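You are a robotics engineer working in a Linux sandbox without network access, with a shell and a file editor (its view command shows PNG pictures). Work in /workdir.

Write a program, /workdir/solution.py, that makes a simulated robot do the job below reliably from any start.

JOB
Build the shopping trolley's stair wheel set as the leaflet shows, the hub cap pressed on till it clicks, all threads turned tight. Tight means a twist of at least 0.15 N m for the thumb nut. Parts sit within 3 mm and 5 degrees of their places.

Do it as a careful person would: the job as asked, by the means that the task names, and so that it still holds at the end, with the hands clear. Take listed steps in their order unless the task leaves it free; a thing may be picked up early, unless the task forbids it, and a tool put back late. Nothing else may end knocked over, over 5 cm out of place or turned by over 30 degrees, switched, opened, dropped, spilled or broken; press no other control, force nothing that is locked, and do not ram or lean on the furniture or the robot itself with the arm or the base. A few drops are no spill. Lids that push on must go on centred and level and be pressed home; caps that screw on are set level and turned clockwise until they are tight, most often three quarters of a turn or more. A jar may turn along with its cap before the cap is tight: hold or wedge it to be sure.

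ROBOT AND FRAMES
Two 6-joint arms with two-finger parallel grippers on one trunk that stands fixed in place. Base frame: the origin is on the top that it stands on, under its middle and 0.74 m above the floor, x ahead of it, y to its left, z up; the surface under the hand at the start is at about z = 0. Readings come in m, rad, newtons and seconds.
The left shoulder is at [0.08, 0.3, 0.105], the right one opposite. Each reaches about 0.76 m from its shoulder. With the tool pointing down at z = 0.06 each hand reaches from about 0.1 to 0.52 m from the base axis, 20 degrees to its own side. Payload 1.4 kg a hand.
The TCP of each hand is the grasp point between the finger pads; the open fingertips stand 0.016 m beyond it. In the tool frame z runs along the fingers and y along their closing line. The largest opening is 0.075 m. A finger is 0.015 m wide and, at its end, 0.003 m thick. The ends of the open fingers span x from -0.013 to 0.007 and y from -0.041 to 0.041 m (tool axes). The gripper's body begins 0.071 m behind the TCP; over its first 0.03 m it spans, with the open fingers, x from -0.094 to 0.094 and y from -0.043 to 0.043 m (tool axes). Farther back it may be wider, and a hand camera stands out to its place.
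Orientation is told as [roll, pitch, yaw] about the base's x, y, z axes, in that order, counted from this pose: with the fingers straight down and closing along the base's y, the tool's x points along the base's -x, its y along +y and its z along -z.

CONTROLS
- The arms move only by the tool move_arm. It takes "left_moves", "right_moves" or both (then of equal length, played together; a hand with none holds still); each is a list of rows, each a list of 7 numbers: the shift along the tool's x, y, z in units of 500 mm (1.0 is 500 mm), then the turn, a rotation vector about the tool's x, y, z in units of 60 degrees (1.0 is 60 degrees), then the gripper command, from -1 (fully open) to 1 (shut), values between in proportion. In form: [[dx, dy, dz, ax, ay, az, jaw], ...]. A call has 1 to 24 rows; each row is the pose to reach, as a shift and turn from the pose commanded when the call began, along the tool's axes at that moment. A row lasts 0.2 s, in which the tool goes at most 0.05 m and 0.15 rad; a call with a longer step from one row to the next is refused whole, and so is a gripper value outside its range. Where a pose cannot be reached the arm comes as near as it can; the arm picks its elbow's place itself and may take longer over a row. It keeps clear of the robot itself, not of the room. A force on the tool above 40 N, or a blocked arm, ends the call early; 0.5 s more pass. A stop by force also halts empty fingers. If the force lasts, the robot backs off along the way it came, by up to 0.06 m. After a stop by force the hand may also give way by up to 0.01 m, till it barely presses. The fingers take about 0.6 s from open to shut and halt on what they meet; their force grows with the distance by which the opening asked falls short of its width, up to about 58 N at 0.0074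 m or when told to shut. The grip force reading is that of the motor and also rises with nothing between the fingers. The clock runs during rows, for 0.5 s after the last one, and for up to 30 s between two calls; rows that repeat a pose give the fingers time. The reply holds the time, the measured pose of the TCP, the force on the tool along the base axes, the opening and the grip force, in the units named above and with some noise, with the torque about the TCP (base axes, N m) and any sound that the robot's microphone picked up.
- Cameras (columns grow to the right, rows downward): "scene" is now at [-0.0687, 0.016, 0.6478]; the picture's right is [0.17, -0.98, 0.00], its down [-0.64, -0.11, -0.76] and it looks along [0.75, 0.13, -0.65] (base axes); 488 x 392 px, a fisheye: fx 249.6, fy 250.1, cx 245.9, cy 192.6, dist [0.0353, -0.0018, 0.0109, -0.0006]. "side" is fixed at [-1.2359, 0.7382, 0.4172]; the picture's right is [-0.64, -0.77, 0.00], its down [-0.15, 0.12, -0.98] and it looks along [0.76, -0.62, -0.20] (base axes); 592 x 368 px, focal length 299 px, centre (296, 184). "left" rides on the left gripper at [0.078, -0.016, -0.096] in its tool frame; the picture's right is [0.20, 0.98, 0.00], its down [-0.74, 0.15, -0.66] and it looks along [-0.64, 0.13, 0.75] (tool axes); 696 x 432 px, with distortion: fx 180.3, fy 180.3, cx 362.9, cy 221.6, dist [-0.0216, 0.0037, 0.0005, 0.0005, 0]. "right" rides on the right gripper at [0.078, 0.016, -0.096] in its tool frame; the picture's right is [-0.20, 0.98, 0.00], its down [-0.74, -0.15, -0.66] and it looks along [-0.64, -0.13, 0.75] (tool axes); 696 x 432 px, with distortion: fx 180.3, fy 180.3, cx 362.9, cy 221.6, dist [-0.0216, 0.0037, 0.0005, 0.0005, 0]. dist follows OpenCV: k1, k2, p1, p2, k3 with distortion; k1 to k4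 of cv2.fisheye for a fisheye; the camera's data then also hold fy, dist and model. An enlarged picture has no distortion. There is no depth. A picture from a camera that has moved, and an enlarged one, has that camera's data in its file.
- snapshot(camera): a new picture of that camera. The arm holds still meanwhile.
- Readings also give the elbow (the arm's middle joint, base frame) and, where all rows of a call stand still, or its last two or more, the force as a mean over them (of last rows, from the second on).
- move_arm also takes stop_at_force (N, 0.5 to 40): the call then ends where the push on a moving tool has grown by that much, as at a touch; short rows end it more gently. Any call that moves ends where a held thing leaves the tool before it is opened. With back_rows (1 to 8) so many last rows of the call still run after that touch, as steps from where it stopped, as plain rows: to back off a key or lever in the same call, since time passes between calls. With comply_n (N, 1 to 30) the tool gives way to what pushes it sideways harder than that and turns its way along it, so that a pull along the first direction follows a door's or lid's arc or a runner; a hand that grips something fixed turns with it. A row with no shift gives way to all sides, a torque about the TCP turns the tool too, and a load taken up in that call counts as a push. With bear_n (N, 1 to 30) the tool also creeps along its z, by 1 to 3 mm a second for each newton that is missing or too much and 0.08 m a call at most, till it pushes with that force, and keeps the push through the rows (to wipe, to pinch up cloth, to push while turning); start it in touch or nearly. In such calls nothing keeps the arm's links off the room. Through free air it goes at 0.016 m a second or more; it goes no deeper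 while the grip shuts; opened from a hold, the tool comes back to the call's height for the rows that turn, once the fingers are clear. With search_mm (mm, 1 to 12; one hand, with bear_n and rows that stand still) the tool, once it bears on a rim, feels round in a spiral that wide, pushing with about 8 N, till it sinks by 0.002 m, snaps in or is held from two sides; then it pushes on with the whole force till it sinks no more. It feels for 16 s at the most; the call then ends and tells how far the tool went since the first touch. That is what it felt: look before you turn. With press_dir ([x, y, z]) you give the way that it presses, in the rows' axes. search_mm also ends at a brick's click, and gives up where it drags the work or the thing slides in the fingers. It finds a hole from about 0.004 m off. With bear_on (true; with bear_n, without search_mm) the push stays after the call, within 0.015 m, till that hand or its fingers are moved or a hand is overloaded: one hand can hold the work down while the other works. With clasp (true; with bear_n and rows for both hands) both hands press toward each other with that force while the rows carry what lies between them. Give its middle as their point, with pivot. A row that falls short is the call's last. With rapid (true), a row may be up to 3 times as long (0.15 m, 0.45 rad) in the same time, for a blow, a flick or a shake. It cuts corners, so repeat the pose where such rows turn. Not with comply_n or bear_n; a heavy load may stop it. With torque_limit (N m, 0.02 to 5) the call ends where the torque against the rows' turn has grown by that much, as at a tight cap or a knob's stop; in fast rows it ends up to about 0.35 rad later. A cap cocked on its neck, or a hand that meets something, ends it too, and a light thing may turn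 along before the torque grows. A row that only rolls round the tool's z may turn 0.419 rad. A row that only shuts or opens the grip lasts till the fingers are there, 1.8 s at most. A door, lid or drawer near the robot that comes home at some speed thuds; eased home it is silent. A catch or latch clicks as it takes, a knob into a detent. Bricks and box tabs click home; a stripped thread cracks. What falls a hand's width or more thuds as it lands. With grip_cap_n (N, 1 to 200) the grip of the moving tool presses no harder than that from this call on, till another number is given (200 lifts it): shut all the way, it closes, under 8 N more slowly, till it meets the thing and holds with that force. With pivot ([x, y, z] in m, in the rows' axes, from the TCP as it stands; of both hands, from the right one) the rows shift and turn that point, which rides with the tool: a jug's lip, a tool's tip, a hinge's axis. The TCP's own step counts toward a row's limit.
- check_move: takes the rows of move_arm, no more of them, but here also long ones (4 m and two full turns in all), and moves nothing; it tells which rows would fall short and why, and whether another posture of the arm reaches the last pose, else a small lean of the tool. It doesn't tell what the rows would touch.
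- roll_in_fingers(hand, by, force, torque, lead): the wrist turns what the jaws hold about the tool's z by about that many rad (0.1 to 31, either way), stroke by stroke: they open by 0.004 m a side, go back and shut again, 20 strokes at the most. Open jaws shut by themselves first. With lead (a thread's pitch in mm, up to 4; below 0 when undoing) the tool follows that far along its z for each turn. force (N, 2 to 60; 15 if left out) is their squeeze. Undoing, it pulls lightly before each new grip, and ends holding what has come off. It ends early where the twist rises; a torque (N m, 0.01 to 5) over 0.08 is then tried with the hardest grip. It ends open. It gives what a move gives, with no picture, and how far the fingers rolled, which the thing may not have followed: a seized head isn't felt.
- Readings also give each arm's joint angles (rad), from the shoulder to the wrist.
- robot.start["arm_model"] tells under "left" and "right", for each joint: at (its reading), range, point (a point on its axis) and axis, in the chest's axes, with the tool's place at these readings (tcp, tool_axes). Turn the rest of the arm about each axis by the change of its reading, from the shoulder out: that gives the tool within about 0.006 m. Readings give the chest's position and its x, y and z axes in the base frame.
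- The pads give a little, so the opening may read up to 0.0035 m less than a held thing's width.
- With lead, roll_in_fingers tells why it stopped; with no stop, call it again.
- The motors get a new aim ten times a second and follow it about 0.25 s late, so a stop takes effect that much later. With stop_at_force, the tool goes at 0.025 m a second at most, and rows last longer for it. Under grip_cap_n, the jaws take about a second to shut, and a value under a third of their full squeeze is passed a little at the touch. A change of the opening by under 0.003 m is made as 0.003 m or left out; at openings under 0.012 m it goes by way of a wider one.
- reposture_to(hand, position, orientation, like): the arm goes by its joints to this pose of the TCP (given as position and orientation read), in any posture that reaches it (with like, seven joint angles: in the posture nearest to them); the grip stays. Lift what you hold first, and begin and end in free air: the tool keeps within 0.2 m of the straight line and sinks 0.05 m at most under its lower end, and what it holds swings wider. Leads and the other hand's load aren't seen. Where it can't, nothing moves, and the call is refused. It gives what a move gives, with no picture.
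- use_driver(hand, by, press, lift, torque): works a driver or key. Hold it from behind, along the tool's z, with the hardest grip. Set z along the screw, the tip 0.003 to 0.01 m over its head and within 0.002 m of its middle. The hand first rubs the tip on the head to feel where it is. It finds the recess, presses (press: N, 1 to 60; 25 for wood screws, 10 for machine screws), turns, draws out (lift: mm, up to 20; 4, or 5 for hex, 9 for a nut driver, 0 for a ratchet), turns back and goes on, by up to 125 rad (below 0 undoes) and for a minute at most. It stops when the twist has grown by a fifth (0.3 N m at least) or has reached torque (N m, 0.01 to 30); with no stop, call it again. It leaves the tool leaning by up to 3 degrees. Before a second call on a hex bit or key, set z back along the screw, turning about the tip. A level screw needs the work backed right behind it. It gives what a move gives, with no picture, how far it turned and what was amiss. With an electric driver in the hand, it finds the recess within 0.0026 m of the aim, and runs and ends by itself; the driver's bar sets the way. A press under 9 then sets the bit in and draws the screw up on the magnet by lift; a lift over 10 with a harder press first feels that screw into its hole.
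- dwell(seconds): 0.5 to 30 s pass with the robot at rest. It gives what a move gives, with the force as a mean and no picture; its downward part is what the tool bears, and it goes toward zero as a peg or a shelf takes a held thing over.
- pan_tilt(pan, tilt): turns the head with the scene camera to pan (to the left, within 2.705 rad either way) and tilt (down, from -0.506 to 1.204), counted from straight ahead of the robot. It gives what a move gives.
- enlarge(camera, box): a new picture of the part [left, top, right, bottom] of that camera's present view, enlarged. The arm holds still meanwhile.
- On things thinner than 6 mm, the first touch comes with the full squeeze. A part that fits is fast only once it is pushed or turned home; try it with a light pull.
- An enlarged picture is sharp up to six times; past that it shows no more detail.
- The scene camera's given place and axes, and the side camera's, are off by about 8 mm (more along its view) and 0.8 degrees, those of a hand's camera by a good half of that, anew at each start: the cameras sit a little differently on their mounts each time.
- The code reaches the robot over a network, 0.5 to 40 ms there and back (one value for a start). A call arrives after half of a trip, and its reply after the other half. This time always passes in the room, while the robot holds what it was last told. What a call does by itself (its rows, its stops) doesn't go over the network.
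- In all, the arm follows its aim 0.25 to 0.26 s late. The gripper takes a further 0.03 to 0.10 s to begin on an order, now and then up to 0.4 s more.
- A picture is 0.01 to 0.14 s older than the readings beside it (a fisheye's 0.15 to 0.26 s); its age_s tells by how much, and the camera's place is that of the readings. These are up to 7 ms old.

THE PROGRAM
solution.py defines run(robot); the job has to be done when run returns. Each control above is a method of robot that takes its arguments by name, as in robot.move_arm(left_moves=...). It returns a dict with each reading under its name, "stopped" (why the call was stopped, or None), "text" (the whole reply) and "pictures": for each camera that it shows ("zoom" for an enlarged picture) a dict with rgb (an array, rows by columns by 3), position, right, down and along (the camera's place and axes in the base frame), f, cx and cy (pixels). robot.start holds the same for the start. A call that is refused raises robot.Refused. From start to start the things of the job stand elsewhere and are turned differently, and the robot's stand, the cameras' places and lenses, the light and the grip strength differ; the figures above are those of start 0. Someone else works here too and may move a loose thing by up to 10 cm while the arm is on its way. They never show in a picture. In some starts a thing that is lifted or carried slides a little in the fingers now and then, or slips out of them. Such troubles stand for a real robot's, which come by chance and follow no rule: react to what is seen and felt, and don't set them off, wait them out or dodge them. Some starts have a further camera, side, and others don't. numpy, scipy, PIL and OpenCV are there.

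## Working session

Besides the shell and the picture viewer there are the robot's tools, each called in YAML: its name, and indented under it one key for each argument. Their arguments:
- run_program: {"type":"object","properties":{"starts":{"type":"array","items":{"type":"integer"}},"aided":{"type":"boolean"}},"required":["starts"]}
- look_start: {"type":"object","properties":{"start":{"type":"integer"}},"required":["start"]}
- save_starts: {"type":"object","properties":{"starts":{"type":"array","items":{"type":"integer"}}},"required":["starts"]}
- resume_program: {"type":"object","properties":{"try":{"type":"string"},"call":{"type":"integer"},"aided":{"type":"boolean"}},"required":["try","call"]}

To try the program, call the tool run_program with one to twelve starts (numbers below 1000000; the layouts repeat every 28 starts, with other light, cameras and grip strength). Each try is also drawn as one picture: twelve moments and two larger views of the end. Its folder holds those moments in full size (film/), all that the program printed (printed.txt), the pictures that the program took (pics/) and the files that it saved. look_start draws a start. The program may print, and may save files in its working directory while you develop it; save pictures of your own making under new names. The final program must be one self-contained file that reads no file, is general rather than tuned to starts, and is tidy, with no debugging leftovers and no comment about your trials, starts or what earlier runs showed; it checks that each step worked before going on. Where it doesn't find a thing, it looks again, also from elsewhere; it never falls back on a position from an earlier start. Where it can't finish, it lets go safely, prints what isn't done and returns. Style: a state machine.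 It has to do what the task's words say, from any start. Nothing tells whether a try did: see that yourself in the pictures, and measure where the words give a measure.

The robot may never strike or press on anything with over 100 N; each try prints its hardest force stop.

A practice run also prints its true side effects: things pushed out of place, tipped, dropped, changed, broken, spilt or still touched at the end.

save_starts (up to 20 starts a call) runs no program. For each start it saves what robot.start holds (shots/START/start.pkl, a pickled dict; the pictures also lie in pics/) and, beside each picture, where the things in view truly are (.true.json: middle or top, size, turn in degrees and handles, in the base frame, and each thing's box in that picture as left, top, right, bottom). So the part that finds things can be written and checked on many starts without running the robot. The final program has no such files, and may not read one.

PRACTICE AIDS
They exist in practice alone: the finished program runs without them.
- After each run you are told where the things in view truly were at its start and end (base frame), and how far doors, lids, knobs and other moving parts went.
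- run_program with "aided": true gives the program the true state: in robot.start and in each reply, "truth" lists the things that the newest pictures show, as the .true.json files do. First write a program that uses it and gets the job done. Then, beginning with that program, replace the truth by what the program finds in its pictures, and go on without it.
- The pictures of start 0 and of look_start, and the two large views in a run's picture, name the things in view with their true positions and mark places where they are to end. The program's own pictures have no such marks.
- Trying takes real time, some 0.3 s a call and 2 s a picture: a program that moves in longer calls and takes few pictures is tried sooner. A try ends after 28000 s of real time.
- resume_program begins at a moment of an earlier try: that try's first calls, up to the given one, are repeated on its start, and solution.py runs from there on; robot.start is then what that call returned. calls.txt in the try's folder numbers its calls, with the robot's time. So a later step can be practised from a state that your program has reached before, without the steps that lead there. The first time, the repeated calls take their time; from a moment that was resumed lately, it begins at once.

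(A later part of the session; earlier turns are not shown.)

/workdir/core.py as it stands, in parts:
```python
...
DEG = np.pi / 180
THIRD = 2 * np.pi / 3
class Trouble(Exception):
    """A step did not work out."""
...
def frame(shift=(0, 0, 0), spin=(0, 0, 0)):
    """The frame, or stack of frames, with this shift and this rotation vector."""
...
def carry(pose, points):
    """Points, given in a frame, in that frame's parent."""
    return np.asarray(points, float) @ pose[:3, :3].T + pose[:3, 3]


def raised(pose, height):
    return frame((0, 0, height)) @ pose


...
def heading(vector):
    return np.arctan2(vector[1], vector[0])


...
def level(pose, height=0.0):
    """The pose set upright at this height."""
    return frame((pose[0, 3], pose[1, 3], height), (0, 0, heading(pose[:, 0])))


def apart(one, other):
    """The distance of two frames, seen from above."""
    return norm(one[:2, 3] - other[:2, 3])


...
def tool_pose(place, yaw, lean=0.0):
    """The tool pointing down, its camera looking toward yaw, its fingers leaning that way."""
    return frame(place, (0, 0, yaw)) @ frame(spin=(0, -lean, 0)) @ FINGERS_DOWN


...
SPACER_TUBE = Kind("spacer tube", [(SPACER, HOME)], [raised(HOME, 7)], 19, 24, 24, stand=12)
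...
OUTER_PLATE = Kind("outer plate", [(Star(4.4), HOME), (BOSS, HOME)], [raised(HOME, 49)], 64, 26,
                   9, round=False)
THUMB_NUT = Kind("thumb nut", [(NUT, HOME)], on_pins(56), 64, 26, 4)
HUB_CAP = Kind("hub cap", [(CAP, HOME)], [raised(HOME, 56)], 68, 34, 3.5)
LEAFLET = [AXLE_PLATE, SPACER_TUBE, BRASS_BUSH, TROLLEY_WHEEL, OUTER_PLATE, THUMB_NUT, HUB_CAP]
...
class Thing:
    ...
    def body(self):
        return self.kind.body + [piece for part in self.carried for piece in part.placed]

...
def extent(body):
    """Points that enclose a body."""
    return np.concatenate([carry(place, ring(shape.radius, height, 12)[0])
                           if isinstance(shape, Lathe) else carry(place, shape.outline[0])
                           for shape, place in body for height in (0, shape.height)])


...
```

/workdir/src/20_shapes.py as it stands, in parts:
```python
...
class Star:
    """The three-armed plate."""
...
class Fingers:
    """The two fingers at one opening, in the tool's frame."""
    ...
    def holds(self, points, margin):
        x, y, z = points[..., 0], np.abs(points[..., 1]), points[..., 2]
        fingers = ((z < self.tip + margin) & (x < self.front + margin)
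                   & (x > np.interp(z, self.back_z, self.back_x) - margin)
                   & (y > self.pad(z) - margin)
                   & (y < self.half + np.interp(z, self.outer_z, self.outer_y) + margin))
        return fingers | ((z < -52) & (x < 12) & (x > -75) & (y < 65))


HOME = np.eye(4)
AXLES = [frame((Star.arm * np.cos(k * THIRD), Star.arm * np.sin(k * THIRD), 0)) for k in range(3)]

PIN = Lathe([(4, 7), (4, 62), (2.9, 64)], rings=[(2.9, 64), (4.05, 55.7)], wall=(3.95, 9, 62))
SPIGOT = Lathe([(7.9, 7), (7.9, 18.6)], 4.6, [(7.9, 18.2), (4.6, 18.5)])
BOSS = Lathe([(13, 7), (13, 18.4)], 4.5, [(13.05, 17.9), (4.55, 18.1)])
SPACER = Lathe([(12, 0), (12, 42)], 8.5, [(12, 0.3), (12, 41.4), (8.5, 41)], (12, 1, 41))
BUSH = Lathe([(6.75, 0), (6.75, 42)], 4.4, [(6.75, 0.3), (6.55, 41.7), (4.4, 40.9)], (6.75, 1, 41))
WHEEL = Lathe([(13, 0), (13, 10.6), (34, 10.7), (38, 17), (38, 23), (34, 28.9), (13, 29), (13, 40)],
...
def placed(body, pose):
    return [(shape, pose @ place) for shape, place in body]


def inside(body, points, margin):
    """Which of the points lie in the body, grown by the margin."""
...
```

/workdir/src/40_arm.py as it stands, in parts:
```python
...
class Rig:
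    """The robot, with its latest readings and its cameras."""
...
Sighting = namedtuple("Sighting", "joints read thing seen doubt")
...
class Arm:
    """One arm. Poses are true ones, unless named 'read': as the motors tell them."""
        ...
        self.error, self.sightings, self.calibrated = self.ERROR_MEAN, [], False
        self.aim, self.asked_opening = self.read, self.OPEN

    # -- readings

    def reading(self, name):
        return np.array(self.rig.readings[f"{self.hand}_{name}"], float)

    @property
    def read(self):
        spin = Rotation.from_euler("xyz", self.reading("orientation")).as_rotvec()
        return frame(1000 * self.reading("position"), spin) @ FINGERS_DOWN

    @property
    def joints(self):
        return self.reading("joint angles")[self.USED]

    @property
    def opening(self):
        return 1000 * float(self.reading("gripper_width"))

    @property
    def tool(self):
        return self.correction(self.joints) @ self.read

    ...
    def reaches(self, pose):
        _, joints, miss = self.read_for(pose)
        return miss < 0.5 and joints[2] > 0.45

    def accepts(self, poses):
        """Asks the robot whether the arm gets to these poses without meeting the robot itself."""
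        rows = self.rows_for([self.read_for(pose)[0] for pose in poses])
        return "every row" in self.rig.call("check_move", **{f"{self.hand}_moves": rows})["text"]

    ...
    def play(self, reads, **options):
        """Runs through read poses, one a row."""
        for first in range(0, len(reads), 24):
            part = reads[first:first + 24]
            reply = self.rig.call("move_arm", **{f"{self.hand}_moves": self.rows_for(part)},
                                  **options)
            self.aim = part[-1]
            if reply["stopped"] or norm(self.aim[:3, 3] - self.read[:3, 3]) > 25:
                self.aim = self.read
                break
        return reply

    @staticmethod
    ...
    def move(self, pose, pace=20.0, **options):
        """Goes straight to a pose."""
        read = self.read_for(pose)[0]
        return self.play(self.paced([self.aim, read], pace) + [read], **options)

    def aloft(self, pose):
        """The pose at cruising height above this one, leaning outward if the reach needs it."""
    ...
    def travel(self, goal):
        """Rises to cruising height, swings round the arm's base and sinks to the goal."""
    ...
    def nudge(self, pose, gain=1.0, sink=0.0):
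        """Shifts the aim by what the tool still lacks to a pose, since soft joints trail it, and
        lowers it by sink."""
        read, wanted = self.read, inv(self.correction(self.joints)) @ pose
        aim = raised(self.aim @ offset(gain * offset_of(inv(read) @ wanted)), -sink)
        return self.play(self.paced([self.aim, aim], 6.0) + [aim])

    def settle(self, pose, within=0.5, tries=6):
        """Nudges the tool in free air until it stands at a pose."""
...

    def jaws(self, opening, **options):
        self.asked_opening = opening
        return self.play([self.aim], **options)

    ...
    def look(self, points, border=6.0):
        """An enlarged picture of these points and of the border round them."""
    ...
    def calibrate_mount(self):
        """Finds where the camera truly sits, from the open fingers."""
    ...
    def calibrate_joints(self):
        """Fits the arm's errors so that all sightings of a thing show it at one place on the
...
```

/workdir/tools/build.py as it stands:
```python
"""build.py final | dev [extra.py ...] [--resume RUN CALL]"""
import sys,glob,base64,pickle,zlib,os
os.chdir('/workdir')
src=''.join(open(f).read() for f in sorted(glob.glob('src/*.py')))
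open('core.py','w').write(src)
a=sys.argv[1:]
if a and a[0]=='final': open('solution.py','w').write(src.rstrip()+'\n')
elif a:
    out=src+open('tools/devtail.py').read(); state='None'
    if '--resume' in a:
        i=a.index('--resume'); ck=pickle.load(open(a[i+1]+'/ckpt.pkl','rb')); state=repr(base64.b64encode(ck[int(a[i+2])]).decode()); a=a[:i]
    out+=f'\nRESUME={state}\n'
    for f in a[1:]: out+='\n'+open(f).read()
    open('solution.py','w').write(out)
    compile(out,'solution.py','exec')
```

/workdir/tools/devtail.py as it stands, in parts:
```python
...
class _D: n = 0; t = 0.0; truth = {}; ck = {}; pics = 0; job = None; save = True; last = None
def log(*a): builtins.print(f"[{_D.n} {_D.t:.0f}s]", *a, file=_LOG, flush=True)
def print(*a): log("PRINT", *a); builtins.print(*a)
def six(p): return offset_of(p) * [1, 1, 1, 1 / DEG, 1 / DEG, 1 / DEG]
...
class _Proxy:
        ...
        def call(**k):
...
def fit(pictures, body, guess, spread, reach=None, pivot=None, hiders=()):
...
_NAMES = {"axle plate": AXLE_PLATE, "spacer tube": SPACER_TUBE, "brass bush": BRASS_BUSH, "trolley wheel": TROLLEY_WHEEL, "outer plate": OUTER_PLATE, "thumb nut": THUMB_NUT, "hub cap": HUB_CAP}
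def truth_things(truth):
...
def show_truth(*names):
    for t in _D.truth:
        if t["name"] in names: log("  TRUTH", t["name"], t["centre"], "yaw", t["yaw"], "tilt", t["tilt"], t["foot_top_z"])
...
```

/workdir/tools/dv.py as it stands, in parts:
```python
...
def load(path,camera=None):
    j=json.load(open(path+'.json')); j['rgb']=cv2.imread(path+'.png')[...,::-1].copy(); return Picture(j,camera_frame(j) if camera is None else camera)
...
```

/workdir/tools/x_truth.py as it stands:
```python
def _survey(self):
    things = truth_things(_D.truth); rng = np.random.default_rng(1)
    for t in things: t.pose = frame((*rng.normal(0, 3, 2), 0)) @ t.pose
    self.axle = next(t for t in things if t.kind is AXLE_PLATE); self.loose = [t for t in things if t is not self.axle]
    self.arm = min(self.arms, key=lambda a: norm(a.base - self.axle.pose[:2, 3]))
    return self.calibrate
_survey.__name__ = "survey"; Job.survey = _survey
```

```bash
cd /workdir; python3 - <<'E'
s=open('src/40_arm.py').read()
s=s.replace('''    @property
    def lag(self):
        """How far the tool stands above its aim. The soft arm presses by about 0.8 N per mm."""
        return self.read[2, 3] - self.aim[2, 3]
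''','''    @property
    def push(self):
        """How hard the tool presses down. It grows by about 0.8 N for each mm that the aim sinks
        under a tool that is held up."""
        return self.reading("wrist_force")[2]
''')
s=s.replace('''            if reply["stopped"] or norm(self.aim[:3, 3] - self.read[:3, 3]) > 25:
                self.aim = self.read
                break
        return reply
''','''            if reply["stopped"] or "out of reach" in reply["text"]:
                self.aim = self.read
                raise Trouble(f"the {self.hand} arm stopped short: {reply['stopped'] or 'reach'}")
        return reply
''')
s=s.replace('''    def jaws(self, opening, **options):
''','''    def relieve(self):
        """Takes the push off the tool."""
        for _ in range(4):
            if self.push > 4:
                self.play([raised(self.aim, self.push * share) for share in (0.4, 0.8, 1.0)])

    def jaws(self, opening, **options):
''')
open('src/40_arm.py','w').write(s)

s=open('src/20_shapes.py').read()
s=s.replace('''        return fingers | ((z < -52) & (x < 12) & (x > -75) & (y < 65))
''','''        return fingers | ((z < -52) & (x < 12) & (x > -75) & (y < 65))

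    def hull(self):
        """Points on the fingers and on the underside of the gripper's body."""
        fingers = [(x, side * (self.half + y), z)
                   for z in (15, 8, 0, -10, -20, -32, -45, -60) for side in (-1, 1)
                   for x in np.linspace(np.interp(z, self.back_z, self.back_x), self.front, 5)
                   for y in (0, np.interp(z, self.outer_z, self.outer_y))]
        return np.array(fingers + list(product(np.linspace(-94, 94, 18), np.linspace(-43, 43, 9),
                                               [-71])))
''')
open('src/20_shapes.py','w').write(s)
E
cat > src/70_job.py <<'E'
# ---------------------------------------------------------------------------------------------
# The job, as a state machine: each state returns the next one
# ---------------------------------------------------------------------------------------------

TURNS = (0, 0.3, -0.3, 0.6, -0.6, 0.9, -0.9, 1.25, -1.25, 1.6, -1.6)
LEANS = np.array([0, 6, 12, 18, 24, 30, 36]) * DEG


def six_of(xy, z, tilt, yaw):
    """Six numbers for a fit, from mm and degrees."""
    return np.array([xy, xy, z, tilt * DEG, tilt * DEG, yaw * DEG])


def grip_pose(thing, yaw, lean):
    """The tool's pose for taking a thing."""
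    half = (thing.kind.height - thing.kind.tips) / 2
    pinch = carry(thing.pose, (0, 0, thing.kind.tips + half * np.cos(lean) + 6.5 * np.sin(lean)))
    return tool_pose(pinch, yaw, lean) @ frame((-0.5, 0, half - Fingers.tip))


class Job:
    def __init__(self, robot):
        self.rig = Rig(robot)
        self.arms = [Arm(self.rig, hand) for hand in ("left", "right")]
        self.arm = self.axle = self.part = self.held = None
        self.loose = []
        self.steps = [(kind, seat) for kind in LEAFLET[1:] for seat in kind.seats]
        self.tries = 0

    def run(self, state):
        for _ in range(400):
            state = self.step(state)
            if state is None:
                break

    def step(self, state):
        return state()

    # -- seeing

    def hiders(self, picture, thing):
        """All that may stand between the camera and a thing."""
        pieces = list(picture.fingers)
        for other in self.loose + [self.axle]:
            if other is self.part and self.held is not None:
                other.pose = picture.tool @ self.held
            if other is not thing and apart(other.pose, thing.pose) < 200:
                pieces += other.placed
        return pieces

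    def sight(self, thing, slack):
        """Measures a thing that stands on the table within slack mm of its known place."""
        turn = 0.01 if thing.kind.round else max(1.5, slack / 2)
        guess = level(thing.pose, thing.kind.stand)
        picture = self.arm.look(extent(thing.placed), slack + 4)
        reach = six_of(slack, 0, 0, 0 if thing.kind.round else turn)
        found = fit([picture], thing.body, guess, six_of(slack, 0.4, 0.3, turn), reach,
                    hiders=self.hiders(picture, thing))
        if found.match > 0.4:
            thing.pose = found.pose
        return picture

    def sight_held(self):
        """Measures how the part lies in the fingers."""
        arm, part = self.arm, self.part
        guess = arm.tool @ self.held
        picture = arm.look(extent(placed(part.body, guess)), 8)
        pivot = picture.tool @ frame((0, 0, 10))
        turn = 0.01 if part.kind.round else 2
        free = fit([picture], part.body, picture.tool @ self.held,
                   [3.0, 0.5, 3.0, 0.7 * DEG, 5 * DEG, turn * DEG], [4, 0, 5, 0, 0, 0],
                   pivot=pivot, hiders=picture.fingers)
        found = fit([picture], part.body, picture.tool @ self.held,
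                    [1.0, 0.5, 0.15, 0.5 * DEG, 1.5 * DEG, turn * DEG], [3, 2, 0, 0, 0, 0],
                    pivot=pivot, hiders=picture.fingers)
        if found.match > 0.5:
            self.held = inv(picture.tool) @ found.pose
        return found

    # -- planning

    def view_pose(self, thing, turn=0.0, lean=0.0, height=Arm.CRUISE, ahead=0.0):
        bearing = self.arm.bearing(thing.pose)
        place = carry(frame((*thing.pose[:2, 3], height), (0, 0, bearing + turn)), (ahead, 0, 0))
        return tool_pose(place, bearing + turn, lean)

    def has_room(self, pose, rise):
        """Whether the open hand can sink to a pose from rise mm above it, with some play."""
        arm = self.arm
        others = [piece for thing in self.loose + [self.axle] if thing is not self.part
                  for piece in thing.placed]
        hand = carry(pose, Fingers(self.part.kind.width + 18).hull())
        if (hand[:, 2].min() < 1.5 or inside(others, hand, 3).any()
                or not arm.reaches(pose) or not arm.reaches(raised(pose, rise))):
            return False
        inward = frame(np.r_[8 * (arm.base - pose[:2, 3]) / norm(arm.base - pose[:2, 3]), -6])
        return arm.accepts([arm.aloft(pose), raised(pose, rise), pose, inward @ pose])

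    def seat_pose(self, held, yaw, height):
        """The tool's pose that holds the part upright over its seat, its foot at this height."""
        kind, seat = self.steps[0]
        mouth = self.axle.pose @ raised(seat, kind.entry - seat[2, 3])
        upright = level(mouth, mouth[2, 3] + height - kind.entry)
        lack = yaw - heading(-(upright @ inv(held))[:, 0])
        if not kind.round:
            lack = THIRD * np.round(lack / THIRD)
        return upright @ frame(spin=(0, 0, lack)) @ inv(held)

    def plan_seating(self, held):
        """The hand's yaw for putting on a part that it holds so; None if there is none."""
        kind, seat = self.steps[0]
        for turn in TURNS if kind.round else (0, 1.0, -1.0):
            yaw = self.arm.bearing(self.axle.pose @ seat) + turn
            if self.has_room(self.seat_pose(held, yaw, seat[2, 3]), kind.entry + 8 - seat[2, 3]):
                return yaw
        return None

    def plan_grip(self):
        """The hand's yaw and lean for taking the part."""
        arm, part = self.arm, self.part
        for lean, turn in product(LEANS, TURNS):
            yaw = arm.bearing(part.pose) + turn
            pose = grip_pose(part, yaw, lean)
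            if self.has_room(pose, 35) and (
                    part.kind.round or self.plan_seating(inv(pose) @ part.pose) is not None):
                return yaw, lean
        raise Trouble(f"there is no room to take the {part.kind.name}")

    def on_axis(self, height):
        return self.seat_pose(self.held, self.yaw, height)

    def foot(self):
        """How far the held part's foot is off its seat's axis, and its height."""
        lack = inv(self.on_axis(0) @ self.held) @ self.arm.tool @ self.held
        turn = 0 if self.part.kind.round else abs(heading(lack[:, 0])) * Star.arm
        log("foot", six(lack), "push %.1f" % self.arm.push)
        return norm(lack[:2, 3]) + 0.5 * turn, lack[2, 3]

    def sink(self, step):
        """Lowers the aim by a step, keeping the part on its axis. Tells the foot's new height."""
        self.arm.nudge(self.on_axis(self.foot()[1]), 0.6, step)
        return self.foot()[1]

    # -- states

    def survey(self):
        raise NotImplementedError

    def calibrate(self):
        arm = self.arm
        outer = next(thing for thing in self.loose if thing.kind is OUTER_PLATE)
        views = [(outer, 0, 10, 128, 0), (outer, 0.8, 10, 128, 0), (outer, -0.8, 10, 128, 0),
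                 (outer, 0, 30, 110, 50), (outer, 0, 0, 70, -30), (self.axle, 0, 0, 120, 10),
                 (self.axle, 1.0, 0, 110, 10), (self.axle, -1.0, 0, 110, 10),
                 (self.axle, 0, 25, 128, 40)]
        for thing, turn, lean, height, ahead in views:
            pose = self.view_pose(thing, turn, lean * DEG, height, ahead)
            arm.travel(pose if arm.reaches(pose) else arm.aloft(pose))
            if not arm.calibrated:
                arm.calibrated = arm.calibrate_mount()
            slack = (35, 25, 15, 12)[len(arm.sightings)] if len(arm.sightings) < 4 else 10
            picture = arm.look(extent(thing.placed), slack + 10)
            found = fit([picture], thing.body, thing.pose, six_of(slack, slack / 3, slack / 8, 5),
                        six_of(slack, 0, 0, 8), hiders=picture.fingers)
            if found.match > 0.6:
                arm.sightings.append(Sighting(arm.joints, picture.read, thing,
                                              inv(picture.camera) @ found.pose, found.doubt))
                log("calibration", arm.calibrate_joints(), arm.error[:9] / DEG, arm.error[9:12])
        return self.choose_part

    def choose_part(self):
        if not self.steps:
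            return None
        self.part = next(thing for thing in self.loose if thing.kind is self.steps[0][0])
        self.tries = 0
        return self.approach

    def approach(self):
        arm, part = self.arm, self.part
        self.grip = self.plan_grip()
        arm.asked_opening = part.kind.width + 18
        over = part.kind.height - part.kind.tips
        arm.travel(raised(grip_pose(part, *self.grip), over + 20))
        self.sight(part, 20)
        arm.move(raised(grip_pose(part, *self.grip), over + 5))
        arm.settle(raised(grip_pose(part, *self.grip), over + 5), 1.0)
        self.sight(part, 3)
        return self.grasp

    def grasp(self):
        arm, part = self.arm, self.part
        pose = grip_pose(part, *self.grip)
        arm.move(pose, 8.0)
        arm.settle(pose, 0.6)
        log("grip lack", six(inv(arm.tool) @ pose))
        arm.jaws(0, grip_cap_n=30)
        self.held = inv(arm.tool) @ part.pose
        log("held", six(self.held))
        self.sight_held()
        arm.move(raised(arm.tool, 35), 6.0)
        self.sight_held()
        log("held", six(self.held))
        return self.bring

    def bring(self):
        arm, (kind, seat) = self.arm, self.steps[0]
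        self.yaw = self.plan_seating(self.held)
        log("turn", self.yaw - arm.bearing(self.axle.pose @ seat))
        arm.travel(self.on_axis(max(kind.entry + 8, 72) if kind is not SPACER_TUBE else 30))
        self.sight(self.axle, 8)
        return self.align

    def align(self):
        arm, kind = self.arm, self.part.kind
        self.sight_held()
        for _ in range(14):
            off, height = self.foot()
            if off < 0.7 and height < kind.entry + 3.5:
                break
            wanted = max(kind.entry + 2, height - 12) if off < 3 else max(height, kind.entry + 2)
            arm.nudge(self.on_axis(wanted), 0.8)
            self.sight(self.axle, 2)
        return self.enter

    def enter(self):
        """Lowers the part until it is on its pin or stands on it."""
        arm, kind = self.arm, self.part.kind
        height, free = self.foot()[1], max(arm.push, 0)
        for _ in range(10):
            if height < kind.entry - 3 or arm.push > free + 6:
                break
            height = self.sink(2.5)
        if kind in (THUMB_NUT, HUB_CAP):
            return self.screw if kind is THUMB_NUT else self.press
        if height < kind.entry - 3:
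            return self.push_home
        log("BLOCKED")
        self.tries += 1
        if self.tries > 3:
            raise Trouble("blocked")
        arm.relieve()
        arm.nudge(self.on_axis(height + 4))
        self.sight(self.axle, 2)
        return self.align

    def push_home(self):
        arm, (kind, seat) = self.arm, self.steps[0]
        left = self.foot()[1] - seat[2, 3]
        for _ in range(30):
            if arm.push > (30 if left > 1.2 else 10):
                break
            left = self.sink(8 if left > 8 and arm.push < 24 else 4) - seat[2, 3]
        arm.relieve()
        self.sight_held()
        self.sight(self.axle, 2)
        if self.foot()[1] - seat[2, 3] > 2.5:
            raise Trouble("not home")
        return self.release

    def screw(self):
        return None

    def press(self):
        return None

    def release(self):
        arm = self.arm
        arm.jaws(self.part.kind.width + 12)
        self.held = None
        arm.move(raised(arm.tool, 30), 10.0)
        return self.inspect

    def inspect(self):
        """Measures how the part sits on the axle plate."""
        part, axle, seat = self.part, self.axle, self.steps[0][1]
        part.pose = axle.pose @ seat
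        picture = self.sight(axle, 3)
        turn = 0.01 if part.kind.round else 0.5
        found = fit([picture], part.body, axle.pose @ seat, six_of(0.6, 1.0, 1.0, turn),
                    six_of(1.5, 3, 0, 0), hiders=self.hiders(picture, part))
        log("SITS", six(inv(axle.pose @ seat) @ found.pose))
        self.loose.remove(part)
        self.steps.pop(0)
        part.pose = inv(axle.pose) @ found.pose
        axle.carried.append(part)
        show_truth(next(n for n, k in _NAMES.items() if k is part.kind), "axle plate")
        return self.choose_part


def run(robot):
    job = Job(robot)
    job.run(job.survey)


E
cat > /tmp/x2.py <<'E'
DEV_BUDGET=750; DEV_MINUTES=30
E
python3 tools/build.py dev tools/x_truth.py /tmp/x2.py; python3 - <<'E'
import pickle
for s in (3,5,12):
    st=pickle.load(open(f'/workdir/shots/{s}/start.pkl','rb')); print(s,list(st['pictures']))
import json,glob
for s in range(28):
    n={}
    T={}
    for f in glob.glob(f'/workdir/shots/{s}/pics/*.true.json'):
        j=json.load(open(f))
        for t in (j if isinstance(j,list) else j.get('things',j)): T[(t['name'],tuple(t['centre']))]=t
    ax=[t for t in T.values() if t['name']=='axle plate'][0]
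    import numpy as np
    c=np.array(ax['centre'][:2])*1000; yaw=np.radians(ax['yaw']+90); c-=15*np.array([np.cos(yaw),np.sin(yaw)])
    b=np.array([60,300 if c[1]>0 else -300])
    print(s,sorted(int(np.linalg.norm(c+60*np.array([np.cos(yaw+k*2.0944),np.sin(yaw+k*2.0944)])-b)) for k in range(3)),end='; ')
print(set(k[0] for k in T))
E
```

```text
3 ['scene', 'right', 'left', 'side']
5 ['scene', 'right', 'left', 'side']
12 ['scene', 'right', 'left', 'side']
0 [152, 196, 251]; 1 [133, 161, 226]; 2 [256, 347, 353]; 3 [222, 238, 313]; 4 [137, 154, 225]; 5 [163, 163, 245]; 6 [249, 276, 345]; 7 [170, 174, 254]; 8 [110, 163, 211]; 9 [148, 169, 238]; 10 [149, 155, 233]; 11 [143, 155, 229]; 12 [193, 246, 296]; 13 [127, 188, 230]; 14 [137, 137, 217]; 15 [148, 148, 229]; 16 [172, 204, 268]; 17 [195, 256, 299]; 18 [137, 146, 222]; 19 [213, 232, 305]; 20 [196, 200, 281]; 21 [134, 228, 232]; 22 [229, 242, 319]; 23 [109, 149, 205]; 24 [172, 199, 266]; 25 [213, 272, 316]; 26 [141, 168, 234]; 27 [125, 167, 223]; {'spacer tube', 'flan mould', 'carrying knob', 'axle plate', 'hub cap', 'thumb nut', 'centre post', 'trolley wheel', 'outer plate', 'brass bush'}
```

```bash
cd /workdir; cat >> tools/x_truth.py <<'E'
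_look = Arm.look
def _look2(self, points, border=6.0):
    p = _look(self, points, border); job = _D.job
    mine = [t for t in job.loose if not (t is job.part and job.held is not None)]
    for t in truth_things(_D.truth):
        same = [m for m in mine if m.kind is t.kind]
        if same and abs(t.pose[2, 3] - t.kind.stand) < 2 and t.kind in (OUTER_PLATE, HUB_CAP, SPACER_TUBE) and apart(same[0].pose, t.pose) > 20 and apart(t.pose, job.axle.pose) > 30:
            log("MOVED", t.kind.name); same[0].pose = t.pose
    return p
Arm.look = _look2
E
python3 tools/build.py dev tools/x_truth.py /tmp/x2.py
```

```text
(no output)
```

run_program:
  starts: [5]
  aided: true

```text
start 5: the program ran to its end; ended at 364 s after 374 calls; force stops 0; side effects: stair nut0 is still touched; picture: runs/015_start5/film.png
truly, at the start (base frame, m): axle plate middle [0.26, 0.314, 0.032], turned -86.0 degrees; spacer tube middle [0.262, 0.021, 0.033], turned 178.0 degrees; brass bush middle [0.266, 0.171, 0.033], turned 178.0 degrees; trolley wheel middle [0.261, 0.44, 0.02], turned -176.0 degrees; brass bush middle [0.265, 0.123, 0.033], turned 178.0 degrees; trolley wheel middle [0.149, 0.601, 0.02], turned 151.0 degrees; brass bush middle [0.264, 0.075, 0.033], turned 178.0 degrees; trolley wheel middle [0.36, 0.556, 0.02], turned 149.0 degrees; outer plate middle [0.377, 0.103, 0.01], turned -82.0 degrees; thumb nut middle [0.399, 0.343, 0.009], turned -164.0 degrees; thumb nut middle [0.41, 0.278, 0.009], turned 145.0 degrees; thumb nut middle [0.38, 0.438, 0.009], turned 158.0 degrees; hub cap middle [0.306, -0.055, 0.008], turned -170.0 degrees; centre post middle [0.42, -0.305, 0.04], turned 180.0 degrees; flan mould middle [0.35, -0.26,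 0.025], turned 180.0 degrees; carrying knob middle [0.43, -0.22, 0.011], turned -180.0 degrees
truly, at the end (base frame, m): axle plate middle [0.262, 0.314, 0.032], turned -87.0 degrees; spacer tube middle [0.247, 0.313, 0.028], turned -124.0 degrees; trolley wheel middle [0.307, 0.317, 0.027], turned 152.0 degrees; trolley wheel middle [0.213, 0.364, 0.028], turned 98.0 degrees; brass bush middle [0.22, 0.26, 0.028], turned -147.0 degrees; trolley wheel middle [0.221, 0.26, 0.027], turned 94.0 degrees; outer plate middle [0.262, 0.315, 0.059], turned -86.0 degrees; thumb nut middle [0.306, 0.317, 0.072], turned -166.0 degrees; thumb nut middle [0.41, 0.278, 0.009], turned 145.0 degrees; thumb nut middle [0.38, 0.438, 0.009], turned 158.0 degrees; hub cap middle [0.306, -0.055, 0.008], turned -170.0 degrees; centre post middle [0.42, -0.305, 0.04], turned 180.0 degrees; flan mould middle [0.35, -0.26, 0.025], turned 180.0 degrees; carrying knob middle [0.43, -0.22, 0.011], turned -180.0 degrees; flan mould middle [0.35, -0.17, 0.025], turned 180.0 degrees; flan mould middle [0.26, -0.26, 0.025], turned 180.0 degrees
```

```bash
cd /workdir; tail -1 runs/015_start5/dev.txt; grep -E "STATE (choose|align|enter|push|release|screw|inspect|bring)|SITS|TRUTH|BLOCKED|MOVED|turn|Trace|Error" runs/015_start5/dev.txt | cut -c1-140 | grep -v "STATE \(release\|inspect\|choose\)"
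```

```text
[374 364s] cpu 36.218562937 real 556.4409465789795 calls 374
[36 55s] STATE bring spacer tube
[37 55s] turn 0.0
[39 60s] STATE align spacer tube
[44 62s] STATE enter spacer tube
[46 64s] STATE push_home spacer tube
[56 72s] SITS [ 0.2  -0.36  0.36  0.03 -0.09  0.  ]
[56 72s]   TRUTH axle plate [0.26, 0.314, 0.032] yaw -86.0 tilt 0 [0.0, 0.064]
[56 72s]   TRUTH spacer tube [0.246, 0.313, 0.028] yaw -123.0 tilt 0 [0.007, 0.049]
[68 84s] STATE bring brass bush
[69 84s] turn 0.0
[71 87s] STATE align brass bush
[78 91s] STATE enter brass bush
[80 93s] STATE push_home brass bush
[97 108s] SITS [-0.23 -0.04  0.2  -0.03  0.57 -0.  ]
[97 108s]   TRUTH axle plate [0.261, 0.314, 0.032] yaw -86.0 tilt 0 [0.0, 0.064]
[97 108s]   TRUTH brass bush [0.306, 0.318, 0.028] yaw -141.0 tilt 0 [0.007, 0.049]
[97 108s]   TRUTH brass bush [0.265, 0.123, 0.033] yaw 178.0 tilt 0 [0.012, 0.054]
[97 108s]   TRUTH brass bush [0.264, 0.075, 0.033] yaw 178.0 tilt 0 [0.012, 0.054]
[109 121s] STATE bring brass bush
[110 121s] turn 0.0
[112 125s] STATE align brass bush
[117 128s] STATE enter brass bush
[120 130s] STATE push_home brass bush
[136 145s] SITS [ 0.09 -0.37  0.45 -0.09  0.55 -0.  ]
[136 145s]   TRUTH axle plate [0.261, 0.315, 0.032] yaw -86.0 tilt 0 [0.0, 0.064]
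[136 145s]   TRUTH brass bush [0.306, 0.317, 0.028] yaw -142.0 tilt 0 [0.007, 0.049]
[136 145s]   TRUTH brass bush [0.213, 0.363, 0.028] yaw -121.0 tilt 0 [0.007, 0.049]
[136 145s]   TRUTH brass bush [0.263, 0.075, 0.033] yaw 178.0 tilt 0 [0.012, 0.054]
[152 162s] STATE bring brass bush
[153 162s] turn 0.0
[155 165s] STATE align brass bush
[162 169s] STATE enter brass bush
[164 171s] STATE push_home brass bush
[180 185s] SITS [-0.21 -0.04  0.34  0.08  0.52  0.  ]
[180 185s]   TRUTH axle plate [0.261, 0.315, 0.032] yaw -86.0 tilt 0 [0.0, 0.064]
[180 185s]   TRUTH brass bush [0.306, 0.318, 0.028] yaw -141.0 tilt 0 [0.007, 0.049]
[180 185s]   TRUTH brass bush [0.213, 0.363, 0.028] yaw -121.0 tilt 0 [0.007, 0.049]
[180 185s]   TRUTH brass bush [0.22, 0.26, 0.028] yaw -147.0 tilt 0 [0.007, 0.049]
[194 200s] STATE bring wheel
[195 200s] turn 0.0
[197 202s] STATE align wheel
[204 207s] STATE enter wheel
[207 210s] STATE push_home wheel
[221 222s] SITS [ 0.57 -0.26  0.31 -0.13  0.06 -0.  ]
[221 222s]   TRUTH axle plate [0.261, 0.315, 0.032] yaw -86.0 tilt 0 [0.0, 0.064]
[221 222s]   TRUTH trolley wheel [0.307, 0.318, 0.027] yaw 152.0 tilt 0 [0.007, 0.047]
[221 222s]   TRUTH trolley wheel [0.149, 0.601, 0.02] yaw 151.0 tilt 0 [0.0, 0.04]
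[221 222s]   TRUTH trolley wheel [0.36, 0.556, 0.02] yaw 149.0 tilt 0 [0.0, 0.04]
[234 237s] STATE bring wheel
[235 237s] turn 0.0
[237 240s] STATE align wheel
[252 250s] STATE enter wheel
[254 252s] STATE push_home wheel
[268 265s] SITS [-0.32 -0.15  0.62 -0.34 -0.05  0.  ]
[268 265s]   TRUTH axle plate [0.261, 0.315, 0.032] yaw -86.0 tilt 0 [0.0, 0.064]
[268 265s]   TRUTH trolley wheel [0.307, 0.318, 0.027] yaw 152.0 tilt 0 [0.007, 0.047]
[268 265s]   TRUTH trolley wheel [0.212, 0.363, 0.028] yaw 99.0 tilt 0 [0.007, 0.048]
[268 265s]   TRUTH trolley wheel [0.36, 0.556, 0.02] yaw 149.0 tilt 0 [0.0, 0.04]
[281 278s] STATE bring wheel
[282 278s] turn 0.0
[284 283s] STATE align wheel
[291 288s] STATE enter wheel
[295 292s] STATE push_home wheel
[309 304s] SITS [ 0.76 -0.08  0.42 -0.05  0.22 -0.  ]
[309 304s]   TRUTH axle plate [0.261, 0.315, 0.032] yaw -86.0 tilt 0 [0.0, 0.064]
[309 304s]   TRUTH trolley wheel [0.307, 0.317, 0.027] yaw 152.0 tilt 0 [0.007, 0.047]
[309 304s]   TRUTH trolley wheel [0.212, 0.364, 0.028] yaw 98.0 tilt 0 [0.007, 0.048]
[309 304s]   TRUTH trolley wheel [0.22, 0.26, 0.027] yaw 94.0 tilt 0 [0.007, 0.047]
[323 318s] STATE bring outer plate
[324 318s] turn 0.0
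[326 322s] STATE align outer plate
[331 325s] STATE enter outer plate
[334 328s] STATE push_home outer plate
[345 337s] SITS [ 0.54  0.23  0.58 -0.02 -0.2   0.09]
[345 337s]   TRUTH axle plate [0.261, 0.315, 0.032] yaw -86.0 tilt 0 [0.0, 0.064]
[345 337s]   TRUTH outer plate [0.262, 0.315, 0.059] yaw -86.0 tilt 0 [0.049, 0.068]
[359 352s] STATE bring thumb nut
[360 352s] turn 0.0
[362 354s] STATE align thumb nut
[369 359s] STATE enter thumb nut
[374 364s] STATE screw thumb nut
```

View /workdir/runs/015_start5/film.png

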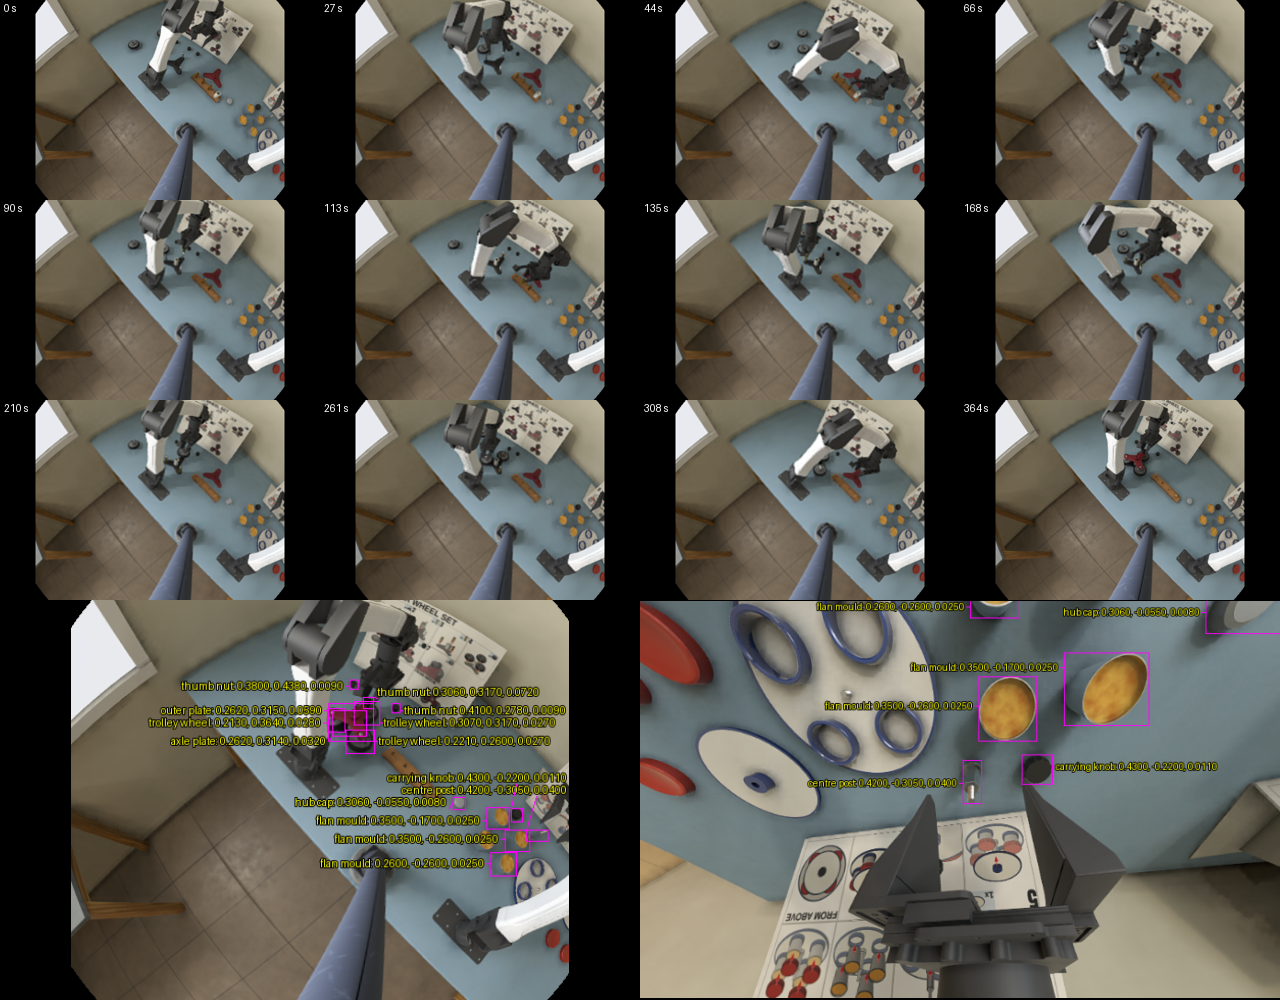

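```bash
cd /workdir; awk -F'[][ ]' '$2>=323' runs/015_start5/dev.txt | uniq | sed 's/ sd \[.*//' | cut -c1-170; ls runs/015_start5 | tail -22 | tr '\n' ' '
```

```text
[323 318s]   fit 136 sight_held<grasp match 0.91 n 204 step [ 0.01 -0.01 -0.07  0.    0.09 -0.1 ]
[323 318s]   fit 137 sight_held<grasp match 0.91 n 205 step [ 0.    0.   -0.04  0.02  0.09 -0.1 ]
[323 318s] held [   1.48   -0.09   23.52  -62.52 -168.35    0.23]
[323 318s] STATE bring outer plate
[324 318s] turn 0.0
[325 322s]     move_arm 16  [246.3 311.9  96.6] F [0.5, -0.5, -0.3] M [0.01, 0.05, 0.02] w 24.6 26.2  
[326 322s]   fit 138 sight<bring match 0.95 n 273 step [ 0.86  0.89 -0.15  0.23 -0.01  0.09]
[326 322s] STATE align outer plate
[327 322s]   fit 139 sight_held<align match 0.89 n 200 step [ 0.08 -0.03 -0.12 -0.14 -0.1  -0.03]
[327 322s]   fit 140 sight_held<align match 0.90 n 203 step [ 0.06 -0.01 -0.05 -0.1  -0.1  -0.02]
[327 322s] foot [-0.66 -0.85 72.4  -0.05  0.04  0.  ] push -0.3
[328 324s]     move_arm 3  [246.1 311.9  91.4] F [1.0, -0.3, 0.2] M [0.04, 0.02, 0.05] w 24.6 26.6  
[329 324s]   fit 141 sight<align match 0.96 n 260 step [ 0.03 -0.16 -0.25  0.2  -0.01  0.04]
[329 324s] foot [-0.83 -0.7  67.32 -0.04 -0.13  0.02] push 0.2
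[330 325s]     move_arm 2  [246.9 313.1  90.8] F [0.1, 0.2, 1.0] M [-0.01, 0.01, 0.03] w 24.6 26.5  
[331 325s]   fit 142 sight<align match 0.94 n 254 step [-0.1   0.23 -0.25  0.25  0.02 -0.01]
[331 325s] foot [ 0.1   0.32 66.75 -0.03 -0.12  0.03] push 1.0
[331 325s] STATE enter outer plate
[331 325s] foot [ 0.1   0.32 66.75 -0.03 -0.12  0.03] push 1.0
[332 326s]     move_arm 2  [246.4 313.3  88.3] F [2.2, -0.8, 0.9] M [0.0, 0.04, 0.03] w 24.6 26.3  
[332 326s] foot [-0.37  0.55 64.25 -0.03 -0.12  0.03] push 0.9
[333 328s]     move_arm 2  [246.9 312.7  85.8] F [0.1, -0.1, 0.6] M [0.0, 0.02, 0.0] w 24.6 26.5  
[333 328s] foot [ 0.09 -0.11 61.76 -0.03 -0.12 -0.03] push 0.6
[334 328s]     move_arm 2  [247.  312.3  82.9] F [-0.3, 1.0, 0.3] M [0.01, 0.06, 0.01] w 24.6 26.3  
[334 328s] foot [ 0.02 -0.5  58.82  0.11  0.21 -0.14] push 0.3
[334 328s] STATE push_home outer plate
[334 328s] foot [ 0.02 -0.5  58.82  0.11  0.21 -0.14] push 0.3
[335 330s]     move_arm 3  [246.5 313.   76.2] F [0.2, -0.9, 0.7] M [0.02, 0.02, 0.01] w 24.6 26.4  
[335 330s] foot [-0.4   0.24 52.15  0.12  0.05  0.03] push 0.7
[336 330s]     move_arm 2  [246.9 313.1  73.8] F [1.6, -1.2, 3.1] M [0.09, 0.03, -0.04] w 24.6 26.3  
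[336 330s] foot [ 0.02  0.31 49.76  0.12  0.05  0.04] push 3.1
[337 331s]     move_arm 2  [247.  312.8  73.6] F [1.6, -0.7, 5.6] M [0.1, -0.11, -0.01] w 24.6 26.3  
[337 331s] foot [ 0.11  0.01 49.56  0.12  0.05 -0.02] push 5.6
[338 332s]     move_arm 2  [247.  312.4  73.5] F [4.5, 0.1, 9.7] M [-0.13, 0.17, -0.07] w 24.6 26.3  
[338 332s] foot [ 0.12 -0.46 49.5   0.05 -0.12 -0.14] push 9.7
[339 333s]     move_arm 2  [247.2 312.9  73.3] F [1.8, -0.4, 14.3] M [-0.19, -0.02, -0.05] w 24.6 26.5  
[339 333s] foot [ 0.39  0.06 49.31  0.06 -0.2  -0.03] push 14.3
[340 334s]     move_arm 3  [246.6 313.3  73.9] F [-2.0, -1.8, -0.3] M [0.03, -0.08, 0.02] w 24.6 26.3  
[341 334s]   fit 143 sight_held<push_home match 0.84 n 190 step [ 0.13 -0.01 -0.23 -0.    0.05 -0.19]
[341 334s]   fit 144 sight_held<push_home match 0.88 n 199 step [ 0.07  0.04 -0.09  0.08  0.13 -0.2 ]
[342 334s]   fit 145 sight<push_home match 0.97 n 256 step [-0.32 -0.22 -0.1   0.24  0.09  0.06]
[342 334s] foot [ 0.01  0.82 49.83  0.09 -0.04  0.11] push -0.3
[342 334s] STATE release outer plate
[343 336s]     move_arm 1  [246.7 313.2  73.8] F [-1.0, -0.3, 0.4] M [0.01, 0.0, 0.02] w 37.5 0.1  
[344 337s]     move_arm 5  [247.  313.1 101.7] F [-0.8, -0.1, -0.9] M [-0.01, -0.02, -0.04] w 37.5 0.0  
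[344 337s] STATE inspect outer plate
[345 337s]   fit 146 sight<inspect match 0.98 n 301 step [ 0.14 -0.3   0.26  0.23  0.12 -0.08]
[345 337s]   fit 147 inspect<step match 0.97 n 212 step [ 0.54  0.23  0.58 -0.02 -0.2   0.09]
[345 337s] SITS [ 0.54  0.23  0.58 -0.02 -0.2   0.09]
[345 337s]   TRUTH axle plate [0.261, 0.315, 0.032] yaw -86.0 tilt 0 [0.0, 0.064]
[345 337s]   TRUTH outer plate [0.262, 0.315, 0.059] yaw -86.0 tilt 0 [0.049, 0.068]
[345 337s] STATE choose_part outer plate
[345 337s] STATE approach thumb nut
[347 341s]     move_arm 14  [388.  339.3  54.7] F [0.5, 0.8, 0.7] M [-0.02, 0.07, -0.03] w 43.5 0.0  
[348 341s]   fit 148 sight<approach match 0.90 n 36 step [ 0.35 12.25 -0.05  0.03 -0.01 -0.  ]
[349 342s]     move_arm 3  [396.6 341.3  38.7] F [-2.3, -0.9, -0.3] M [0.0, 0.01, -0.02] w 43.5 0.1  
[350 343s]     move_arm 2  [400.3 341.8  38.4] F [-1.6, 0.0, 0.4] M [0.01, -0.05, -0.01] w 43.5 0.1  
[351 344s]     move_arm 2  [400.3 342.4  38.5] F [-0.2, 0.7, -0.1] M [0.0, 0.03, -0.03] w 43.5 0.0  
[352 345s]     move_arm 2  [399.1 341.9  37.2] F [0.6, -0.1, 0.5] M [0.01, 0.02, 0.0] w 43.5 0.2  
[353 345s]   fit 149 sight<approach match 0.97 n 38 step [ 0.16 -0.06 -0.01  0.06  0.01 -0.  ]
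[353 345s] STATE grasp thumb nut
[354 347s]     move_arm 4  [399.6 341.4  22.6] F [0.4, -0.5, 1.1] M [-0.04, -0.01, -0.02] w 43.5 0.1  
[355 348s]     move_arm 2  [398.9 341.5  19.7] F [0.3, 0.0, 0.8] M [0.01, 0.03, -0.01] w 43.5 0.1  
[355 348s] grip lack [-0.31  0.3  -0.42  0.   -0.04 -0.02]
[356 349s]     move_arm 1 {'grip_cap_n': 30} [398.  341.5  18.6] F [0.6, 0.4, 0.2] M [0.02, 0.02, 0.0] w 24.9 26.0  
[356 349s] held [  -0.84    0.2    17.41 -116.98  136.48   -0.48]
[357 349s]   fit 150 sight_held<grasp match 0.95 n 40 step [ 0.38 -0.09 -0.14 -0.01 -0.29  0.  ]
[357 349s]   fit 151 sight_held<grasp match 0.95 n 40 step [ 0.27 -0.07 -0.01 -0.01 -0.3   0.  ]
[358 352s]     move_arm 9  [395.7 340.9  48.4] F [0.7, -0.1, -1.7] M [0.01, -0.02, 0.02] w 24.9 26.1  
[359 352s]   fit 152 sight_held<grasp match 0.98 n 41 step [ 0.16 -0.03 -0.19 -0.04  0.04  0.  ]
[359 352s]   fit 153 sight_held<grasp match 0.98 n 41 step [ 0.02  0.   -0.02 -0.02 -0.01 -0.  ]
[359 352s] held [  -0.59    0.14   17.37 -116.84  136.31   -0.82]
[359 352s] STATE bring thumb nut
[360 352s] turn 0.0
[361 354s]     move_arm 10  [306.9 315.9  92.9] F [0.6, 0.4, 0.3] M [-0.02, 0.05, -0.01] w 24.9 26.4  
[362 354s]   fit 154 sight<bring match 0.85 n 475 step [-0.02 -1.07  0.1   0.02  0.02 -0.21]
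[362 354s] STATE align thumb nut
[363 354s]   fit 155 sight_held<align match 0.98 n 41 step [ 0.15 -0.03 -0.18  0.01  0.07  0.  ]
[363 354s]   fit 156 sight_held<align match 0.98 n 41 step [ 0.01 -0.   -0.02  0.01  0.02  0.  ]
[363 354s] foot [-0.67  2.03 74.09  0.43 -0.04  0.15] push 0.3
[364 356s]     move_arm 3  [303.2 315.5  86. ] F [-4.9, 0.5, -1.0] M [0.0, 0.03, -0.08] w 24.9 25.9  
[365 356s]   fit 157 sight<align match 0.88 n 462 step [-0.    0.04 -0.25 -0.07  0.    0.14]
[365 356s] foot [-0.81 -1.99 67.35 -0.38 -0.02  0.04] push -1.0
[366 358s]     move_arm 2  [304.3 315.3  85. ] F [-0.7, 0.9, 0.4] M [-0.03, 0.04, 0.01] w 24.9 25.7  
[367 358s]   fit 158 sight<align match 0.88 n 455 step [ 0.22 -0.08 -0.02  0.01  0.01 -0.15]
[367 358s] foot [-0.74 -1.1  66.17 -0.25  0.08 -0.08] push 0.4
[368 359s]     move_arm 2  [305.6 314.3  83.7] F [1.2, 0.5, 0.6] M [-0.04, 0.05, -0.01] w 24.9 26.6  
[369 359s]   fit 159 sight<align match 0.88 n 453 step [-0.16 -0.14  0.01  0.01  0.01 -0.07]
[369 359s] foot [ 0.38  0.21 64.9   0.06  0.19 -0.08] push 0.6
[369 359s] STATE enter thumb nut
[369 359s] foot [ 0.38  0.21 64.9   0.06  0.19 -0.08] push 0.6
[370 360s]     move_arm 2  [305.7 315.   81.7] F [2.0, 0.0, 1.8] M [0.06, 0.08, -0.01] w 24.9 26.9  
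[370 360s] foot [-0.26  0.56 62.93  0.26 -0.01 -0.08] push 1.8
[371 361s]     move_arm 2  [305.8 314.8  81.5] F [1.1, 0.8, 3.8] M [-0.01, -0.05, 0.0] w 24.9 26.5  
[371 361s] foot [-0.04  0.64 62.75  0.37 -0.02 -0.14] push 3.8
[372 362s]     move_arm 2  [305.8 314.6  81.5] F [0.2, 0.9, 4.4] M [-0.03, -0.03, -0.05] w 24.9 26.3  
[372 362s] foot [ 0.15  0.6  62.76  0.39  0.09 -0.14] push 4.4
[373 363s]     move_arm 2  [305.9 314.7  81.4] F [1.7, 0.0, 6.4] M [-0.01, -0.05, -0.02] w 24.9 26.5  
[373 363s] foot [ 0.07  0.72 62.66  0.39  0.09 -0.14] push 6.4
[374 364s]     move_arm 2  [305.8 315.1  81.3] F [2.3, 0.2, 8.5] M [0.03, -0.03, -0.06] w 24.9 26.7  
[374 364s] foot [-0.32  0.72 62.58  0.43 -0.04  0.04] push 8.5
[374 364s] STATE screw thumb nut
[374 364s] cpu 36.218562937 real 556.4409465789795 calls 374
fit142_c331.jpg fit143_c341.jpg fit144_c341.jpg fit145_c342.jpg fit146_c345.jpg fit147_c345.jpg fit148_c348.jpg fit149_c353.jpg fit150_c357.jpg fit151_c357.jpg fit152_c359.jpg fit153_c359.jpg fit154_c362.jpg fit155_c363.jpg fit156_c363.jpg fit157_c365.jpg fit158_c367.jpg fit159_c369.jpg fits.bin pics printed.txt solution.py 
```

```bash
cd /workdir
cat > /tmp/x3.py <<'E'
DEV_BUDGET=40
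def screw(self):
    arm = self.arm
    arm.play([raised(arm.aim, 3), raised(arm.aim, 6)])
    for k in range(4):
        r = self.rig.call("roll_in_fingers", hand=arm.hand, by=6.3, force=15, torque=0.2, lead=1.25)
        log("TEXT", [l for l in r["text"].split("\n") if not l.startswith(("t:", "left_", "right_", "chest", "head", "truth"))], r["left_orientation"], r["left_joint angles"])
        self.sight(self.axle, 5); show_truth("axle plate"); 
        for t in _D.truth:
            if t["name"] == "thumb nut" and t["centre"][2] > 0.03: log(t)
    return None
Job.screw = screw
E
python3 tools/build.py dev tools/x_truth.py /tmp/x3.py --resume runs/015_start5 374
```

```text
(no output)
```

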